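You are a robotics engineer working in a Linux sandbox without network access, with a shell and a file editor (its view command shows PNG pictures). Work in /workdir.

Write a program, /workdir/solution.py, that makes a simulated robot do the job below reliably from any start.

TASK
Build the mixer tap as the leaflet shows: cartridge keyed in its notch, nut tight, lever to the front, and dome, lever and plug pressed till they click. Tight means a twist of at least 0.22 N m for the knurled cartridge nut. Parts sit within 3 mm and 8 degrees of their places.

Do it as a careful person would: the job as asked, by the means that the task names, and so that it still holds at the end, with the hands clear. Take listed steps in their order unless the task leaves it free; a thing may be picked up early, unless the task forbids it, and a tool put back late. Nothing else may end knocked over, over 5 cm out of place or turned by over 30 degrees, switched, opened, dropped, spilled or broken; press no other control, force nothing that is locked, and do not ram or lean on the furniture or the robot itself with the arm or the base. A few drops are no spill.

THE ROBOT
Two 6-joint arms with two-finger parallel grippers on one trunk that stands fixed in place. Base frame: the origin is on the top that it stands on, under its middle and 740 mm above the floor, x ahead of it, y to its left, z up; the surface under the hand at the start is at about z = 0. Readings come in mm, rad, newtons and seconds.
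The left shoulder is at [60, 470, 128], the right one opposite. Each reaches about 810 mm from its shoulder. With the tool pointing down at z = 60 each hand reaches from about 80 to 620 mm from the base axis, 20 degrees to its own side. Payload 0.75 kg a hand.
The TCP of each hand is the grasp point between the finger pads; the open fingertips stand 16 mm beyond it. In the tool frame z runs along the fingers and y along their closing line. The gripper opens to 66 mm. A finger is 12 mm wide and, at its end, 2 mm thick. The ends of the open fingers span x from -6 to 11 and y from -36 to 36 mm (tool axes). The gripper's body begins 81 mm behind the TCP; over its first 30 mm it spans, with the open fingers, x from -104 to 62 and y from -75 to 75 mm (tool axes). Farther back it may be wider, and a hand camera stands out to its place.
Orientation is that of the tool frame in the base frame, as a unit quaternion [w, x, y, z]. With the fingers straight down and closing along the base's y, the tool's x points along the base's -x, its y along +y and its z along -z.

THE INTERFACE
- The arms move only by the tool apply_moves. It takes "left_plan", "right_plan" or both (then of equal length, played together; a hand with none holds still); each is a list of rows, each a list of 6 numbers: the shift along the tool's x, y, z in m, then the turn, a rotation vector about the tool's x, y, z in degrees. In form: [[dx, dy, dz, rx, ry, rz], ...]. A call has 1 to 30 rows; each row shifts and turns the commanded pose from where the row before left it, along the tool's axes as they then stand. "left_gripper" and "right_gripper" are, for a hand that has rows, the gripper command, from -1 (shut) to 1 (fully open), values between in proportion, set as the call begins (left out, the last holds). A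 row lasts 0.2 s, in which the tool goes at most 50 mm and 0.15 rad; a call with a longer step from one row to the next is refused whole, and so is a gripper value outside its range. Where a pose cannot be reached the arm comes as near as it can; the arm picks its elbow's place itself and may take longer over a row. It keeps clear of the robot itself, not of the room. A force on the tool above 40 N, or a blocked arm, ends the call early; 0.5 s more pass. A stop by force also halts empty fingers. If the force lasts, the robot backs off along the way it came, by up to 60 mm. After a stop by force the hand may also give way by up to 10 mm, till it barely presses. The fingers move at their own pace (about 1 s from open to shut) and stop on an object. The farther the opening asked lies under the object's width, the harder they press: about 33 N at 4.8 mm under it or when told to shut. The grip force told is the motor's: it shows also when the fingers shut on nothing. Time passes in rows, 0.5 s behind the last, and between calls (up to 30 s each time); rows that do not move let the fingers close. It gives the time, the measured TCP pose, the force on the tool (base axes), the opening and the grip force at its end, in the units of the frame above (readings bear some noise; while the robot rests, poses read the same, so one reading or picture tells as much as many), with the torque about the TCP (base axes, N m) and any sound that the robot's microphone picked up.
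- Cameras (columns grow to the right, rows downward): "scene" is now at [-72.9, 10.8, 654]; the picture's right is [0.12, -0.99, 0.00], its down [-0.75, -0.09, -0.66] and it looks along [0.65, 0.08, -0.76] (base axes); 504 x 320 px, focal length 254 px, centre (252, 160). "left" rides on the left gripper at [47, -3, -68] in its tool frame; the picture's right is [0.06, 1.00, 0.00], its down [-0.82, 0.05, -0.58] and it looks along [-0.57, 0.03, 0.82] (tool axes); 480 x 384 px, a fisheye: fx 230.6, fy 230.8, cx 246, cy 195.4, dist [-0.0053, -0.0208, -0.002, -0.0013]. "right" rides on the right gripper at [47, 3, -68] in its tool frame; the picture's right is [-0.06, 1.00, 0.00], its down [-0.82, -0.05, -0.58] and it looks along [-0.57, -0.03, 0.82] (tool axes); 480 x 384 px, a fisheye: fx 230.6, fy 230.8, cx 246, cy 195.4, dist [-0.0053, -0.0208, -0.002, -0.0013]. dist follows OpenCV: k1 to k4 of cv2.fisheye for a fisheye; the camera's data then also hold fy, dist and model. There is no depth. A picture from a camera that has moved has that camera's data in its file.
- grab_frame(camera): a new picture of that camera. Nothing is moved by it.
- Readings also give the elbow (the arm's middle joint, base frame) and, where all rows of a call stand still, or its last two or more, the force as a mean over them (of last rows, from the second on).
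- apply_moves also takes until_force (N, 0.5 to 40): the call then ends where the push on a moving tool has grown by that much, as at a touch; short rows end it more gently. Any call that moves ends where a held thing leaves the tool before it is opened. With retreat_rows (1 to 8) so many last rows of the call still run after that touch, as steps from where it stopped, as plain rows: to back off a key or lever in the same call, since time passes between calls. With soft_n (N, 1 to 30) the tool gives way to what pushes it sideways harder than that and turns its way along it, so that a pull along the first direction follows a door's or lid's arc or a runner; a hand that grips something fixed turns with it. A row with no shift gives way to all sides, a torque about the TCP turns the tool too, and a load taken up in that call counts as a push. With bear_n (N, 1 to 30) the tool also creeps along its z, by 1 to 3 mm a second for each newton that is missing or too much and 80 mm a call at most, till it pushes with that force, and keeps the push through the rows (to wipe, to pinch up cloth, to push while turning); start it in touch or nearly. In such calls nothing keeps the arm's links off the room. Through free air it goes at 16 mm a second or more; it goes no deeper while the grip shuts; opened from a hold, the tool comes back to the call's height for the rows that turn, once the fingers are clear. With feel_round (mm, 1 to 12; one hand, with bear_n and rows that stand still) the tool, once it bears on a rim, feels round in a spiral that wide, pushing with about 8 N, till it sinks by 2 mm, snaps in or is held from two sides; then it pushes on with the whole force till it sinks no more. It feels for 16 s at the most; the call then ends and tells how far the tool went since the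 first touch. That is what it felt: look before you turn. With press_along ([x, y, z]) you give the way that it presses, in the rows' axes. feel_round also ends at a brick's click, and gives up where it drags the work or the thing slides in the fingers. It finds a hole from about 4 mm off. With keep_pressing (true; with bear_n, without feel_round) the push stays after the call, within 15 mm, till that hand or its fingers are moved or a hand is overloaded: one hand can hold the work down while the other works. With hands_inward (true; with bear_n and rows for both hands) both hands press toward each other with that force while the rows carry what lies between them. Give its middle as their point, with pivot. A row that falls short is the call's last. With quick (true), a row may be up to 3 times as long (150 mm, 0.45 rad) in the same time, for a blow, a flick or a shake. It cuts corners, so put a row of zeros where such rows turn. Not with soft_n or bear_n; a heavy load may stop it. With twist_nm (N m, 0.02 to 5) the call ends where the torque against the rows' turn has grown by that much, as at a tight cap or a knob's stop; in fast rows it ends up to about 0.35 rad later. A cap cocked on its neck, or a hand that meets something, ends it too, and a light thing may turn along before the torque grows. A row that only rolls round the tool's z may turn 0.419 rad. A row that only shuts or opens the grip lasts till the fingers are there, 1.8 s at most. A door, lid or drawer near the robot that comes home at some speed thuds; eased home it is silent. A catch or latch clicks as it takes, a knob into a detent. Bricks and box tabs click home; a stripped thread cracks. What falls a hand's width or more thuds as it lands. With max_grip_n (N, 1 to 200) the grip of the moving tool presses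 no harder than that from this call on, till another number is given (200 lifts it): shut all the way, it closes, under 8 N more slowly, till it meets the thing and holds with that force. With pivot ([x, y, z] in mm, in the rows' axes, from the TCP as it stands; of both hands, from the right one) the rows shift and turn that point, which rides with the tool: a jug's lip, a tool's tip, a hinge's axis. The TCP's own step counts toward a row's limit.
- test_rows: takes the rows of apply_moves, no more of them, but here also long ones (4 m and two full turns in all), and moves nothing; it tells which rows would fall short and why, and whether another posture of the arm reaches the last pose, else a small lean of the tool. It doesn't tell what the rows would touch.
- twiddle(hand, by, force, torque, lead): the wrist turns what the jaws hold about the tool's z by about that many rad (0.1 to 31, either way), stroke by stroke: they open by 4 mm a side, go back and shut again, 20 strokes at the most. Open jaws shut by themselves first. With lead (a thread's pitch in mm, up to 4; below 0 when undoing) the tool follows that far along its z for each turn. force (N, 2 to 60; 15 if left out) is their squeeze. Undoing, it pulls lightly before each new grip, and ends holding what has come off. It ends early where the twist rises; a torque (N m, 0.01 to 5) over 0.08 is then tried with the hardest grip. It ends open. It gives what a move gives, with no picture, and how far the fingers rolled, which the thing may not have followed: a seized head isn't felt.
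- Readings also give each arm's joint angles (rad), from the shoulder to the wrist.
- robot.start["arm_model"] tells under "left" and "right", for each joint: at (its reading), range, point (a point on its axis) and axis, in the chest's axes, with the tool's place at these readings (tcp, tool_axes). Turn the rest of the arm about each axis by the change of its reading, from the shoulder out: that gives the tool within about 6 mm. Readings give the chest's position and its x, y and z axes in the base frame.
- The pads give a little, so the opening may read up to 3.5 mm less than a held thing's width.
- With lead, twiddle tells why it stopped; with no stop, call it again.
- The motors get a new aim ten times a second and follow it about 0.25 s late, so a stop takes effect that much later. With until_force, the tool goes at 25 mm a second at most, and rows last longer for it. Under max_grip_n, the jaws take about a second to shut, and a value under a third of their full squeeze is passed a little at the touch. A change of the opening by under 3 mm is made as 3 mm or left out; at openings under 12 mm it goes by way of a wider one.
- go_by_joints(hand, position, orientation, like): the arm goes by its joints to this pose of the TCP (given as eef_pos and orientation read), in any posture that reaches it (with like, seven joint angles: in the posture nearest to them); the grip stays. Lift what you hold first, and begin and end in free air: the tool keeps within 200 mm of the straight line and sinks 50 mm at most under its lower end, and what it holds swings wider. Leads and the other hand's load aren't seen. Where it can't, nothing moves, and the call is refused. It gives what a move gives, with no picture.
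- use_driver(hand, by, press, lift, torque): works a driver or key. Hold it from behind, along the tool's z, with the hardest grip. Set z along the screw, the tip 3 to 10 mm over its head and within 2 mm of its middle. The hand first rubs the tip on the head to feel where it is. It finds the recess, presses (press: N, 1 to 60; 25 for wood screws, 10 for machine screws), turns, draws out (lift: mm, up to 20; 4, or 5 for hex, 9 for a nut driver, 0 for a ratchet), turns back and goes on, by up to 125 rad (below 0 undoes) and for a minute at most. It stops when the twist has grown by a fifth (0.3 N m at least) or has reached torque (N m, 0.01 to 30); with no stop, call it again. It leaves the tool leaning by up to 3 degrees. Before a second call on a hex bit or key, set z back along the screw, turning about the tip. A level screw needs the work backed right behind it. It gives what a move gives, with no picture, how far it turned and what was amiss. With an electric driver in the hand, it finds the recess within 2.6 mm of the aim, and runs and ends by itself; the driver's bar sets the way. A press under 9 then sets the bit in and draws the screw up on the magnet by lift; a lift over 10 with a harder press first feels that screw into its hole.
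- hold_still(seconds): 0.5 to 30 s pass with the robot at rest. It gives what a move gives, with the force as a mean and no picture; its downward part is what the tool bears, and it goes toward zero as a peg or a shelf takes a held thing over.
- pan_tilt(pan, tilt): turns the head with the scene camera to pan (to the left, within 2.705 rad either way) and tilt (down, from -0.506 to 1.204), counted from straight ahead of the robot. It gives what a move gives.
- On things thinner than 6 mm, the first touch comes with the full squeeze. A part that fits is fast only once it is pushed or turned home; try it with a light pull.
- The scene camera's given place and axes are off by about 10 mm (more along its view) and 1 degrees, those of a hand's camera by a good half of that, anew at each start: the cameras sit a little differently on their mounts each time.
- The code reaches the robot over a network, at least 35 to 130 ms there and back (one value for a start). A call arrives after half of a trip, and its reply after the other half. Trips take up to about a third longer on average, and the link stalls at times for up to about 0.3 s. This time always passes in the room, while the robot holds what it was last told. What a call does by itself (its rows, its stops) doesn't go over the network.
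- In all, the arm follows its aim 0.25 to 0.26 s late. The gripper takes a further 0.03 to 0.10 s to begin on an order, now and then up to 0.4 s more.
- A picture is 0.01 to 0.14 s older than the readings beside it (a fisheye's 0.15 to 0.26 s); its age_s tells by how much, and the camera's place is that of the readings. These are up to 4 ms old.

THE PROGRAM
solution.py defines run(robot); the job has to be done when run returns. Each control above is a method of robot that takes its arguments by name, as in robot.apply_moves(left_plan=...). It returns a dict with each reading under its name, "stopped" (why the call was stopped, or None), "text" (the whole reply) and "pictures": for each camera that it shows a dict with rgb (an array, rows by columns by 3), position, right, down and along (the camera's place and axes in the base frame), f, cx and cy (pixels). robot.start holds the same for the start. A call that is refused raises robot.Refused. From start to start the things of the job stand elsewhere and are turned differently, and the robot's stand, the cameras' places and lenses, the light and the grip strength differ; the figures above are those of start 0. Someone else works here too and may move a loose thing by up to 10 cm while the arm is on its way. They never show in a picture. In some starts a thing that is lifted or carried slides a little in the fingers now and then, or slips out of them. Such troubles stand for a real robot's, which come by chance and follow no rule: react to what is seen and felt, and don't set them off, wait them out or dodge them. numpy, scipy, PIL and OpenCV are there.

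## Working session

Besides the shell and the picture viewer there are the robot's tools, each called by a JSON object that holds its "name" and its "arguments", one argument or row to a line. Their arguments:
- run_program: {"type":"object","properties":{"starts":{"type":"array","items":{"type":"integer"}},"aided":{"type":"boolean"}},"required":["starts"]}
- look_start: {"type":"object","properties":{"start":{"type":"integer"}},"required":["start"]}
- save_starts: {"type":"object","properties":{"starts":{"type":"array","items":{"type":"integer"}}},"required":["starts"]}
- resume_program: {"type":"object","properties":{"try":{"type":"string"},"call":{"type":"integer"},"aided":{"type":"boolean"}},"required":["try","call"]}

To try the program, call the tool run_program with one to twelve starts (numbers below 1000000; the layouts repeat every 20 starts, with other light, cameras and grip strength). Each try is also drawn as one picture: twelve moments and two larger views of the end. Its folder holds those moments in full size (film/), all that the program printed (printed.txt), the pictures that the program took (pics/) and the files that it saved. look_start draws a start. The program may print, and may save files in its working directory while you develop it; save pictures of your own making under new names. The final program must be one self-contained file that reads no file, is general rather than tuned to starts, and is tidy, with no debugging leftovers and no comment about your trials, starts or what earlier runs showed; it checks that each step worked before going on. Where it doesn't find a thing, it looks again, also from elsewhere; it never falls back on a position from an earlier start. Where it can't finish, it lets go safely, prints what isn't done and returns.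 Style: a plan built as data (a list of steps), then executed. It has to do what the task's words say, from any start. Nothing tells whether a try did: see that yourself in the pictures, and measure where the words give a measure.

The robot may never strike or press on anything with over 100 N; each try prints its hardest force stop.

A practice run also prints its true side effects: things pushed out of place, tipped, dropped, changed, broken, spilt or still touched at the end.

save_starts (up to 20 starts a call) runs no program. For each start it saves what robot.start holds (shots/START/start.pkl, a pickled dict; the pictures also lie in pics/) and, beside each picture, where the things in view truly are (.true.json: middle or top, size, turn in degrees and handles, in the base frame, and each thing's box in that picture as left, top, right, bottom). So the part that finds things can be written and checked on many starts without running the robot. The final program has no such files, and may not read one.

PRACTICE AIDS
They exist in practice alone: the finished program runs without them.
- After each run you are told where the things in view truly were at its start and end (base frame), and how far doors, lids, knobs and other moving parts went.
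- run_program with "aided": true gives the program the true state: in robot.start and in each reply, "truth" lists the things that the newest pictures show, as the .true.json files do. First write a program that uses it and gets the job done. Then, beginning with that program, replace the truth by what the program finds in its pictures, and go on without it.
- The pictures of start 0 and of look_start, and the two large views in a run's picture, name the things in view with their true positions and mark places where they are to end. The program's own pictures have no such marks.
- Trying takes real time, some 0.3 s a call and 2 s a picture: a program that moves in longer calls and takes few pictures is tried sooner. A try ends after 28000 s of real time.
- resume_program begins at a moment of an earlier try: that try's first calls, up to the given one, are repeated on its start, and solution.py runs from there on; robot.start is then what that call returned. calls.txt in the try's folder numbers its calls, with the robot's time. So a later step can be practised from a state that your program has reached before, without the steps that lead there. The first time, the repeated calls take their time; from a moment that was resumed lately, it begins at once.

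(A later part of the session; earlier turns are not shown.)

{"name": "run_program", "arguments": {
  "starts": [6,11,0],
  "aided": true
}}

```text
start 6: the program ran to its end; ended at 673 s after 490 calls; force stops 0; side effects: none; picture: runs/032_start6/film.png
truly, at the start (base frame, mm): black base ring middle [245.0, 145.0, 26.0], turned -90.0 degrees; white slide ring middle [245.0, 240.0, 23.0], turned -90.0 degrees; white slide ring middle [330.0, 200.0, 23.0], turned -90.0 degrees; swivel spout middle [425.0, 219.0, 52.0], turned -103.0 degrees; blue tap cartridge middle [244.0, -116.0, 47.0], turned -55.0 degrees; knurled cartridge nut middle [252.0, -218.0, 22.0], turned -166.0 degrees; chrome dome middle [330.0, -125.0, 35.0], turned -90.0 degrees; tap lever middle [420.0, -93.0, 38.0], turned 0.0 degrees; red lever plug middle [330.0, -215.0, 19.0], turned -90.0 degrees; tap body middle [275.0, 10.0, 68.0], turned -90.0 degrees; tap parts board middle [330.0, 10.0, 28.0], turned -90.0 degrees; mixer tap leaflet middle [615.0, -27.0, 133.0], turned -92.0 degrees; folded blue t-shirt middle [391.0, -447.0, 29.0], turned -89.0 degrees; blue work t-shirt middle [378.0, 479.0, 54.0], its own corners (two of the hem, then the upper outer ends) [[467.0, 449.0, 2.0], [418.0, 468.0, 1.0], [481.0, 540.0, 16.0], [451.0, 522.0, 5.0]], the middle of its top edge [349.0, 484.0, 98.0], 10% lying open; folded blue t-shirt middle [397.0, -443.0, 9.0], turned -91.0 degrees
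truly, at the end (base frame, mm): black base ring middle [275.0, 10.0, 30.0], turned -64.0 degrees; white slide ring middle [275.0, 10.0, 95.0], turned -86.0 degrees; white slide ring middle [275.0, 11.0, 39.0], turned -92.0 degrees; swivel spout middle [274.0, -61.0, 84.0], turned -90.0 degrees; chrome dome middle [275.0, 10.0, 122.0], turned -85.0 degrees; tap lever middle [238.0, 11.0, 167.0], turned -90.0 degrees; red lever plug middle [275.0, 11.0, 173.0], turned -60.0 degrees; blue work t-shirt middle [378.0, 479.0, 54.0], its own corners (two of the hem, then the upper outer ends) [[467.0, 449.0, 2.0], [418.0, 468.0, 1.0], [481.0, 540.0, 16.0], [451.0, 522.0, 5.0]], the middle of its top edge [349.0, 484.0, 98.0], 10% lying open; folded blue t-shirt middle [391.0, -447.0, 29.0], turned -89.0 degrees; folded blue t-shirt middle [397.0, -443.0, 9.0], turned -91.0 degrees; tap body middle [275.0, 10.0, 68.0], turned -90.0 degrees; tap parts board middle [330.0, 10.0, 28.0], turned -90.0 degrees
spout: the spout could not be lifted
spout: the left arm was stopped on its way

start 11: the program ran to its end; ended at 857 s after 649 calls; force stops 0; side effects: none; picture: runs/032_start11/film.png
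truly, at the start (base frame, mm): black base ring middle [245.0, 145.0, 26.0], turned -90.0 degrees; white slide ring middle [245.0, 240.0, 23.0], turned -90.0 degrees; white slide ring middle [330.0, 200.0, 23.0], turned -90.0 degrees; swivel spout middle [420.0, 187.0, 60.0], turned 90.0 degrees; blue tap cartridge middle [244.0, -116.0, 47.0], turned -55.0 degrees; knurled cartridge nut middle [245.0, -210.0, 22.0], turned -90.0 degrees; chrome dome middle [330.0, -125.0, 35.0], turned -90.0 degrees; tap lever middle [440.0, -57.0, 31.0], turned 157.0 degrees; red lever plug middle [330.0, -215.0, 19.0], turned -90.0 degrees; tap body middle [275.0, 10.0, 68.0], turned -90.0 degrees; tap parts board middle [330.0, 10.0, 28.0], turned -90.0 degrees; mixer tap leaflet middle [653.0, 28.0, 133.0], turned -94.0 degrees; blue work t-shirt middle [378.0, 479.0, 54.0], its own corners (two of the hem, then the upper outer ends) [[467.0, 449.0, 2.0], [418.0, 468.0, 1.0], [481.0, 540.0, 16.0], [451.0, 522.0, 5.0]], the middle of its top edge [349.0, 484.0, 98.0], 10% lying open; folded blue t-shirt middle [391.0, -447.0, 29.0], turned -89.0 degrees; folded blue t-shirt middle [397.0, -443.0, 9.0], turned -91.0 degrees
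truly, at the end (base frame, mm): black base ring middle [275.0, 9.0, 30.0], turned -96.0 degrees; white slide ring middle [275.0, 8.0, 95.0], turned -86.0 degrees; white slide ring middle [274.0, 9.0, 39.0], turned -94.0 degrees; swivel spout middle [273.0, -63.0, 84.0], turned -91.0 degrees; chrome dome middle [274.0, 9.0, 122.0], turned -68.0 degrees; tap lever middle [237.0, 8.0, 167.0], turned -88.0 degrees; red lever plug middle [274.0, 9.0, 173.0], turned -72.0 degrees; blue work t-shirt middle [378.0, 479.0, 54.0], its own corners (two of the hem, then the upper outer ends) [[467.0, 449.0, 2.0], [418.0, 468.0, 1.0], [481.0, 540.0, 16.0], [451.0, 522.0, 5.0]], the middle of its top edge [349.0, 484.0, 98.0], 10% lying open; folded blue t-shirt middle [391.0, -447.0, 29.0], turned -89.0 degrees; folded blue t-shirt middle [397.0, -443.0, 9.0], turned -91.0 degrees; tap body middle [274.0, 9.0, 68.0], turned -90.0 degrees; tap parts board middle [330.0, 9.0, 28.0], turned -90.0 degrees
dome: the dome is no longer where it was
dome: the right arm was stopped on its way
lever: the lever is no longer where it was
lever: the lever could not be lifted

start 0: the program ran to its end; ended at 773 s after 589 calls; force stops 0; side effects: none; picture: runs/032_start0/film.png
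truly, at the start (base frame, mm): black base ring middle [245.0, 145.0, 26.0], turned -90.0 degrees; white slide ring middle [245.0, 240.0, 23.0], turned -90.0 degrees; white slide ring middle [330.0, 200.0, 23.0], turned -90.0 degrees; swivel spout middle [420.0, 187.0, 60.0], turned 90.0 degrees; blue tap cartridge middle [244.0, -116.0, 47.0], turned -55.0 degrees; knurled cartridge nut middle [245.0, -210.0, 22.0], turned -90.0 degrees; chrome dome middle [330.0, -125.0, 35.0], turned -90.0 degrees; tap lever middle [420.0, -93.0, 37.0], turned 0.0 degrees; red lever plug middle [341.0, -234.0, 19.0], turned -95.0 degrees; tap body middle [275.0, 10.0, 68.0], turned -90.0 degrees; tap parts board middle [330.0, 10.0, 28.0], turned -90.0 degrees; mixer tap leaflet middle [619.0, -17.0, 133.0], turned -78.0 degrees; folded blue t-shirt middle [391.0, -447.0, 29.0], turned -89.0 degrees; blue work t-shirt middle [378.0, 479.0, 54.0], its own corners (two of the hem, then the upper outer ends) [[467.0, 449.0, 2.0], [418.0, 468.0, 1.0], [481.0, 540.0, 16.0], [451.0, 522.0, 5.0]], the middle of its top edge [349.0, 484.0, 98.0], 10% lying open; folded blue t-shirt middle [397.0, -443.0, 9.0], turned -91.0 degrees
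truly, at the end (base frame, mm): black base ring middle [274.0, 10.0, 30.0], turned -95.0 degrees; white slide ring middle [275.0, 9.0, 95.0], turned -89.0 degrees; white slide ring middle [274.0, 10.0, 39.0], turned -95.0 degrees; swivel spout middle [273.0, -62.0, 84.0], turned -91.0 degrees; chrome dome middle [275.0, 10.0, 122.0], turned -80.0 degrees; tap lever middle [237.0, 10.0, 167.0], turned -90.0 degrees; red lever plug middle [274.0, 10.0, 173.0], turned -70.0 degrees; blue work t-shirt middle [378.0, 479.0, 54.0], its own corners (two of the hem, then the upper outer ends) [[467.0, 449.0, 2.0], [418.0, 468.0, 1.0], [481.0, 540.0, 16.0], [451.0, 522.0, 5.0]], the middle of its top edge [349.0, 484.0, 98.0], 10% lying open; folded blue t-shirt middle [391.0, -447.0, 29.0], turned -89.0 degrees; folded blue t-shirt middle [397.0, -443.0, 9.0], turned -91.0 degrees; tap body middle [275.0, 10.0, 68.0], turned -90.0 degrees; tap parts board middle [330.0, 10.0, 28.0], turned -90.0 degrees
black ring: the black ring is not in the hand as it should be
lever: the lever is not on the tap
```

```bash
cd /workdir; for r in 032_start6 032_start11 032_start0; do echo "=== $r"; grep -v "survey\|route\| look " runs/$r/log.txt | cut -c1-175 | grep -B5 -A7 TROUBLE | grep -v "found\|^--" | awk '{print}' | head -64; done
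```

```text
=== 032_start6
[110 140s]    spot [165.94 279.63  13.47] [ 0.06  0.16 -0.5   0.11 -0.03 -0.03] 81 0.62 0.6 | ERR [-0.5 -0.6  0.3] tilt 3 dyaw 0
[110 140s]    at [ 0.17  0.66 -0.29  0.2  -0.34 -0.1 ]
[111 142s]    shut 55.6 32.6 [ 0.11  0.88 -0.87  0.12 -0.47 -0.12]
[112 142s]    hold 55.6 [ 0.36 -0.51 -0.09 -0.55  0.41 -0.04] 77 0.61 0.6 tilt 3.5 | ERR [-0.6 -1.4 -0.4] tilt 3 dyaw 0
[113 144s]    >> apply_moves {} stopped in row 3 (left hand): the held thing left the tool; the commanded pose is now the measured one | stopped in row 3 (left hand): the held
[113 144s] TROUBLE spout the spout could not be lifted
[115 148s]    >> apply_moves {} stopped in row 6 (left hand): the held thing left the tool; the commanded pose is now the measured one | stopped in row 6 (left hand): the held
[115 148s] TROUBLE spout the left arm was stopped on its way
=== 032_start11
[315 431s]    inspect nut [ -1.11  -0.25 117.31] tilt 0.6 yaw 8.1 44 0.74 [0.71 0.7  0.21] | ERR [-1.   0.7  1.8] tilt 0
[315 431s] CHECKPOINT step6 call 315
[315 431s] plan dome right cost 5 room 24 end 18 hand yaw 50 lean 15
[321 443s]    spot [  55.29 -134.51   11.94] [ 0.46  0.48 -0.64  0.32  0.02 -0.21] 92 0.73 0.71 | ERR [51.3  8.5 -0.1] tilt 0
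[323 444s]    spot [  46.38 -133.28   11.87] [-8.91  1.23 -0.06 -0.05 -0.08  0.01] 4 0.03 0.03 | ERR [59.4 11.8 -0.1] tilt 0
[323 444s] TROUBLE dome the dome is no longer where it was
[357 489s] plan dome right cost 5 room 29 end 8 hand yaw 60 lean 15
[361 497s]    spot [ -12.6  -144.57   12.17] [ 0.52  0.33 -0.44  0.32 -0.32  0.01] 90 0.71 0.69 | ERR [0.4 0.5 0.2] tilt 0
[363 499s]    spot [ -12.6 -144.4   12.2] [-0.01  0.17  0.03  0.16 -0.05 -0.03] 92 0.73 0.72 | ERR [0.4 0.6 0.2] tilt 0
[366 502s]    spot [ -12.85 -144.13   12.69] [-0.25  0.27  0.49 -0.06  0.14  0.15] 75 0.73 0.71 | ERR [0.2 0.9 0.7] tilt 0
[367 504s]    shut 55.4 27.0 [ 0.39  0.42  0.58 -0.12  0.07  0.1 ]
[368 504s]    hold 55.4 [-0.03  0.12 -0.07  0.03  0.05 -0.04] 65 0.7 0.67 tilt 0.1 | ERR [0.1 1.  0.8] tilt 0
[370 505s]    hold 55.4 [ 0.05  0.07 -0.06 -0.09  0.03  0.04] 60 0.64 0.62 tilt 0.2 | ERR [0.3 0.8 0.2] tilt 0
[372 507s]    hold 55.4 [-0.05  0.01  0.05 -0.12 -0.09  0.06] 53 0.57 0.55 tilt 0.3 | ERR [0.9 1.  0.5] tilt 0
[373 510s]    >> apply_moves {} stopped in row 8 (right hand): the held thing left the tool; the commanded pose is now the measured one | stopped in row 8 (right hand): the he
[373 510s] TROUBLE dome the right arm was stopped on its way
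[411 559s] plan dome right cost 5 room 34 end 8 hand yaw 58 lean 15
[415 568s]    spot [  -7.97 -154.29   12.3 ] [-0.45  0.37 -0.62  0.09  0.83  0.03] 96 0.75 0.73 | ERR [0.9 0.8 0.3] tilt 0
[417 570s]    spot [  -8.13 -154.64   12.3 ] [-0.16 -0.35 -0.    0.11  0.19 -0.07] 94 0.75 0.73 | ERR [0.8 0.4 0.3] tilt 0
[420 572s]    spot [  -8.45 -154.44   12.44] [-0.32  0.2   0.14 -0.07  0.08  0.08] 75 0.71 0.69 | ERR [0.5 0.6 0.4] tilt 0
[454 607s] CHECKPOINT step7 call 454
[454 607s] plan lever right cost 26 room 14 end 180 hand yaw -73 lean 10
[458 616s]    spot [ 151.94 -103.87    9.21] [ 0.67 -2.88 -1.24 -7.47 -1.52 -2.32] 68 0.62 0.6 | ERR [ 1.9 -1.1 -6.7] tilt 0 dyaw -2
[460 618s]    spot [ 151.61 -105.42    8.8 ] [-0.32 -1.54 -0.41 -1.78  2.8  -2.27] 60 0.55 0.53 | ERR [ 3.7 -2.9 -9. ] tilt 0 dyaw -4
[463 620s]    spot [ 151.23 -106.46    7.79] [-0.38 -1.05 -1.01  2.84  0.79 -1.57] 37 0.36 0.35 | ERR [ 4.5 -5.1 -8.6] tilt 0 dyaw -6
[463 620s] TROUBLE lever the lever is no longer where it was
[498 665s] plan lever right cost 26 room 14 end 180 hand yaw -73 lean 10
[502 674s]    spot [ 150.44 -101.58   10.45] [-0.94 -0.56 -0.46 -3.45  2.62 -2.01] 58 0.51 0.5 | ERR [ 1.4  0.2 -4.2] tilt 0 dyaw -2
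[504 675s]    spot [ 150.34 -100.64   10.98] [-0.11  0.95  0.53  0.58 -0.01  1.56] 56 0.52 0.5 | ERR [ 0.4  1.4 -3.3] tilt 0 dyaw -0
[508 679s]    spot [150.84 -99.47  11.23] [ 0.5   1.17  0.25  1.38 -0.79 -0.42] 47 0.46 0.45 | ERR [ 0.9  2.  -2. ] tilt 0 dyaw -1
[508 679s]    at [ 0.51  0.06  0.98  1.48 -1.05 -0.23]
[509 681s]    shut 40.3 26.9 [ 0.29  0.82  1.91  1.64 -0.97 -0.28]
[510 681s]    hold 40.3 [ 0.4  -0.22 -0.94 -1.35 -0.14  0.76] 45 0.53 0.51 tilt 2.1 | ERR [ 0.3  2.3 -0.7] tilt 0 dyaw -1
[512 682s]    hold 40.3 [-1.31  0.01  1.22  2.   -0.2  -0.07] 43 0.51 0.49 tilt 2.6 | ERR [ 1.1  1.7 -2.4] tilt 2 dyaw -1
[513 685s]    >> apply_moves {} stopped in row 4 (right hand): the held thing left the tool; the commanded pose is now the measured one | stopped in row 4 (right hand): the he
[513 685s] TROUBLE lever the lever could not be lifted
[551 733s] plan lever right cost 26 room 14 end 180 hand yaw -78 lean 10
[555 742s]    spot [ 162.47 -115.12   11.  ] [-0.74 -0.58  0.22 -3.44  1.57 -1.13] 63 0.56 0.55 | ERR [ 1.   1.2 -3.3] tilt 0 dyaw -1
[557 744s]    spot [ 162.81 -114.57   11.29] [ 0.35  0.56  0.29  0.28 -0.46 -0.1 ] 52 0.49 0.47 | ERR [ 1.3  1.6 -2.7] tilt 0 dyaw -1
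[560 746s]    spot [ 162.86 -114.71   10.77] [ 0.04 -0.14 -0.52  1.91 -0.98  1.3 ] 55 0.54 0.52 | ERR [ 0.3  1.3 -1.8] tilt 0 dyaw -0
[560 746s]    at [-0.67 -0.68 -0.96  1.91 -0.95  1.36]
=== 032_start0
[59 80s]     down 98 [ 0.36  0.36 97.04] tilt 0.3 yaw -4.8 F [ 0.1 -0.   2.3] w 54.4
[60 81s]     down 70 [ 0.4  -0.2  70.45] tilt 0.3 yaw -4.6 F [-0.49  0.71  2.4 ] w 54.4
[61 83s]    >> apply_moves {} stopped in row 4 (left hand): the held thing left the tool; the commanded pose is now the measured one | stopped in row 4 (left hand): the held t
[61 83s]     down 48 [ 0.    0.93 46.57] tilt 0.2 yaw -4.6 F [ 0.86 -2.41  3.3 ] w 41.5
[64 85s]    hold 41.5 [ 8.19 -0.7  16.32 -2.38  8.53  1.07] 19 0.3 0.29 tilt 9.6 | ERR [-2.2  3.9  4.9] tilt 2
[64 85s] TROUBLE black ring the black ring is not in the hand as it should be
[433 577s]     push 4 [  1.41   0.52 151.53] tilt 0.2 yaw 179.9 F [ 6.19 10.78  0.98] w 40.8
[434 578s]     push 8 [  1.21   0.52 151.01] tilt 0.3 yaw 179.7 F [5.44 9.63 4.67] w 40.8
[435 580s]     push 12 [  0.93   0.02 149.2 ] tilt 0.2 yaw 179.7 F [4.42 5.87 6.56] w 40.5
[436 581s]     push 15 [  0.95   0.04 148.35] tilt 0.2 yaw 179.9 F [ 1.76  1.78 17.94] w 40.5
[440 584s]    inspect lever [ -1.11  -0.43 144.24] tilt 2.7 yaw -179.1 29 0.28 [0.28 0.24 0.26] | ERR [ 1.5  4.1 -1.6] tilt 15 dyaw -6
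[440 584s] TROUBLE lever the lever is not on the tap
[474 626s]    inspect lever [ -0.75  -0.82 152.38] tilt 7.4 yaw 178.4 97 0.41 [0.41 0.34 0.25] | ERR [0.6 4.6 3.8] tilt 15 dyaw -9
[498 664s]    inspect lever [ -0.83   0.28 152.76] tilt 12.0 yaw 179.5 208 0.45 [0.45 0.3  0.15] | ERR [-0.   3.5  2.5] tilt 15 dyaw -7
[498 664s] plan lever right cost 19 room 10 end 180 hand yaw 39 lean 25
[501 672s]    spot [  0.59   0.26 152.49] [ 1.41 -0.02 -0.27  0.78 -6.94  2.94] 55 0.59 0.57 | ERR [ 0.2  1.3 -2.7] tilt 15 dyaw -5
[503 674s]    spot [ -0.07   0.23 152.56] [-0.66 -0.02  0.06 -0.57  1.79  2.87] 56 0.58 0.56 | ERR [ 0.2 -0.6 -1.3] tilt 15 dyaw -2
```

```bash
cd /workdir; grep -v "survey\|route\| look " runs/032_start6/log.txt | cut -c1-165 | sed -n '/CHECKPOINT step2/,/CHECKPOINT step3/p' | head -50; sed -n '/^#113 /,/^#116 /p' runs/032_start6/replies.txt | grep "^#\|left_width\|left_grip\|stopped\|heard\|left_ft" | cut -c1-200
```

```text
[99 127s] CHECKPOINT step2 call 99
[99 127s] plan spout left cost 17 room 4 end 195 hand yaw -13 lean 10
[103 134s]    spot [165.84 280.06  13.56] [ 0.5  -0.55 -0.93  0.2   0.19  0.26] 109 0.62 0.61 | ERR [-0.1 -0.5 -0.1] tilt 3 dyaw 0
[105 136s]    spot [165.87 279.47  13.97] [ 0.03 -0.58  0.42 -0.53 -0.11 -0.29] 102 0.66 0.64 | ERR [-0.5 -0.7  0.9] tilt 3 dyaw 0
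[110 140s]    spot [165.94 279.63  13.47] [ 0.06  0.16 -0.5   0.11 -0.03 -0.03] 81 0.62 0.6 | ERR [-0.5 -0.6  0.3] tilt 3 dyaw 0
[110 140s]    at [ 0.17  0.66 -0.29  0.2  -0.34 -0.1 ]
[111 142s]    shut 55.6 32.6 [ 0.11  0.88 -0.87  0.12 -0.47 -0.12]
[112 142s]    hold 55.6 [ 0.36 -0.51 -0.09 -0.55  0.41 -0.04] 77 0.61 0.6 tilt 3.5 | ERR [-0.6 -1.4 -0.4] tilt 3 dyaw 0
[113 144s]    >> apply_moves {} stopped in row 3 (left hand): the held thing left the tool; the commanded pose is now the measured one | stopped in row 3 (left hand)
[113 144s] TROUBLE spout the spout could not be lifted
[115 148s]    >> apply_moves {} stopped in row 6 (left hand): the held thing left the tool; the commanded pose is now the measured one | stopped in row 6 (left hand)
[115 148s] TROUBLE spout the left arm was stopped on its way
[154 198s] found white ring [-29.89 229.97  21.12] yaw 0 tilt 0.7 0.74
[154 198s] found nut [ -22.6  -227.9    12.04] yaw 0 tilt 1.5 0.74
[154 198s] found cartridge [ -29.47 -125.43   13.23] yaw -144 tilt 1.2 0.68
[154 198s] found spout [169.66 247.34  13.82] yaw -109 tilt 3.5 0.66
[154 198s] found plug [  55.36 -225.53   11.33] yaw -1 tilt 3.1 0.64
[154 198s] found lever [145.5  -64.47  19.73] yaw -90 tilt 5.3 0.58
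[154 198s] found dome [  54.69 -134.9    12.83] yaw 0 tilt 0.1 0.57
[154 198s] plan spout left cost 6 room 8 end 195 hand yaw -20 lean 15
[160 217s]    spot [169.94 246.83  13.95] [ 0.29 -0.51  0.13  0.   -0.64  0.26] 110 0.64 0.63 | ERR [ 0.  -0.7 -0.2] tilt 4 dyaw 1
[162 218s]    spot [169.88 246.56  13.73] [-0.06 -0.27 -0.22 -0.34  0.07 -0.14] 103 0.65 0.64 | ERR [-0.1 -0.7  0.1] tilt 4 dyaw 0
[165 221s]    spot [170.09 246.64  13.93] [ 0.21  0.08  0.2   0.1   0.07 -0.29] 83 0.67 0.66 | ERR [-0.2 -0.6  0.2] tilt 4 dyaw 0
[165 221s]    at [-0.87  0.06  0.    0.13  0.28 -0.31]
[166 223s]    shut 55.6 32.7 [-1.05 -0.51  0.52  0.05  0.24 -0.17]
[167 223s]    hold 55.6 [0.05 0.71 0.63 0.19 1.02 0.12] 73 0.62 0.6 tilt 3.2 | ERR [-0.4 -0.  -0.2] tilt 3 dyaw -0
[169 224s]    hold 55.6 [ 0.17  0.09 -0.14 -0.01  0.16 -0.  ] 74 0.63 0.62 tilt 0.8 | ERR [-0.2 -0.2 -0.3] tilt 1 dyaw -0
[171 226s]    hold 55.6 [ 0.01  0.11 -0.01 -0.35  0.13 -0.05] 75 0.65 0.63 tilt 1.2 | ERR [ 0.2 -0.2 -0.5] tilt 1 dyaw -0
[173 227s]    hold 55.6 [ 0.09  0.23 -0.09 -0.32  0.01 -0.16] 77 0.66 0.64 tilt 0.7 | ERR [-0.4 -0.9 -1. ] tilt 0 dyaw 1
[175 229s]    hold 55.6 [-0.11  0.03  0.11 -0.1  -0.15 -0.1 ] 75 0.64 0.63 tilt 0.7 | ERR [ 0.2 -0.9 -1. ] tilt 0 dyaw 0
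[177 233s]    hold 55.6 [ 2.01  0.81  4.84 -0.31  0.35 -0.06] 91 0.71 0.69 tilt 1.0 | ERR [0.3 1.2 1.6] tilt 1 dyaw 0
[177 233s]    axis body [ 0.08  0.49 24.84] 14 0.52
[180 236s]    hold 55.6 [ 0.01 -0.04  0.14  0.1  -0.02  0.01] 93 0.73 0.71 tilt 0.3 | ERR [0.3 0.5 1.4] tilt 0 dyaw 0
[180 236s]    axis body [ 0.01  0.83 24.97] 16 0.46
[181 237s]     over [  1.16   0.34 127.  ] tilt 0.1 yaw -164.9 F [ 4.68 -9.31  0.7 ] w 55.6
[182 238s]     down 119 [ -0.31   0.08 119.27] tilt 0.1 yaw -165.1 F [ 4.88 -8.31  1.2 ] w 55.6
[183 239s]     down 112 [ -0.4   -0.6  112.03] tilt 0.5 yaw -165.2 F [ 2.68 -6.91 -0.4 ] w 55.6
[184 239s]    hold 55.6 [ 0.52 -0.06 -0.3  -0.02  0.64 -0.02] 82 0.68 0.67 tilt 0.2 | ERR [-0.   0.4  1.6] tilt 1 dyaw -0
[185 241s]     down 98 [ 0.52 -0.54 99.78] tilt 0.4 yaw -165.2 F [ 2.49 -5.01  0.2 ] w 55.6
[186 242s]     down 80 [ 0.07  0.19 79.69] tilt 0.2 yaw -164.8 F [ 2.3  -1.21  1.2 ] w 55.6
[187 243s]     down 60 [-0.05  0.42 59.08] tilt 0.2 yaw -165.2 F [-0.11 -2.4   0.3 ] w 55.6
[188 244s]     down 45 [ 0.45 -0.33 44.63] tilt 0.1 yaw -165.0 F [-0.  -1.4  1.3] w 55.6
[191 247s]    inspect spout [ 0.58  0.46 44.48] tilt 1.4 yaw -164.9 86 0.69 [0.67 0.68 0.31 0.31 0.29 0.24 0.27 0.26 0.32] | ERR [0.1 0.5 2.8] tilt 1 dyaw 0
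[191 247s] CHECKPOINT step3 call 191
#113 apply_moves {'left_plan': [[-0.0011, 0.0019, -0.0116, 1.0603, -1.2276, -0.0405], [-0.0014, 0.0029, -0.0081, 2.6861, -0.3613, -0.4639], [0.0, 0.0, 0.0, 0.0, 0.0, 0.0]]} 
left_ft_force: [1.3, -1.4, 0.9]
left_width: 5.9
left_grip_force: 33.5
stopped in row 3 (left hand): the held thing left the tool; the commanded pose is now the measured one
#114 apply_moves {'left_plan': [[0.0, 0.0, 0.0, 0.0, 0.0, 0.0]], 'left_gripper': -1.0, 'max_grip_n': 200} 
left_ft_force: [2.6, -0.8, 1.6]
left_width: 5.9
left_grip_force: 33.3
#115 apply_moves {'left_plan': [[-0.0087, -0.0024, -0.021, 0.6278, -2.462, 0.1361], [-0.002, -0.0003, -0.0116, 0.0195, -0.0015, 0.0259], [-0.0026, -0.0004, -0.0145, 0.0083, -0.0054, 0.0421], [-0.0026,
left_ft_force: [1.9, -0.6, 1.7]
left_width: 0.0
left_grip_force: 25.7
stopped in row 6 (left hand): the held thing left the tool; the commanded pose is now the measured one
#116 apply_moves {'left_plan': [[0.0, 0.0, 0.0, 0.0, 0.0, 0.0]], 'left_gripper': -1.0, 'max_grip_n': 200} 
```

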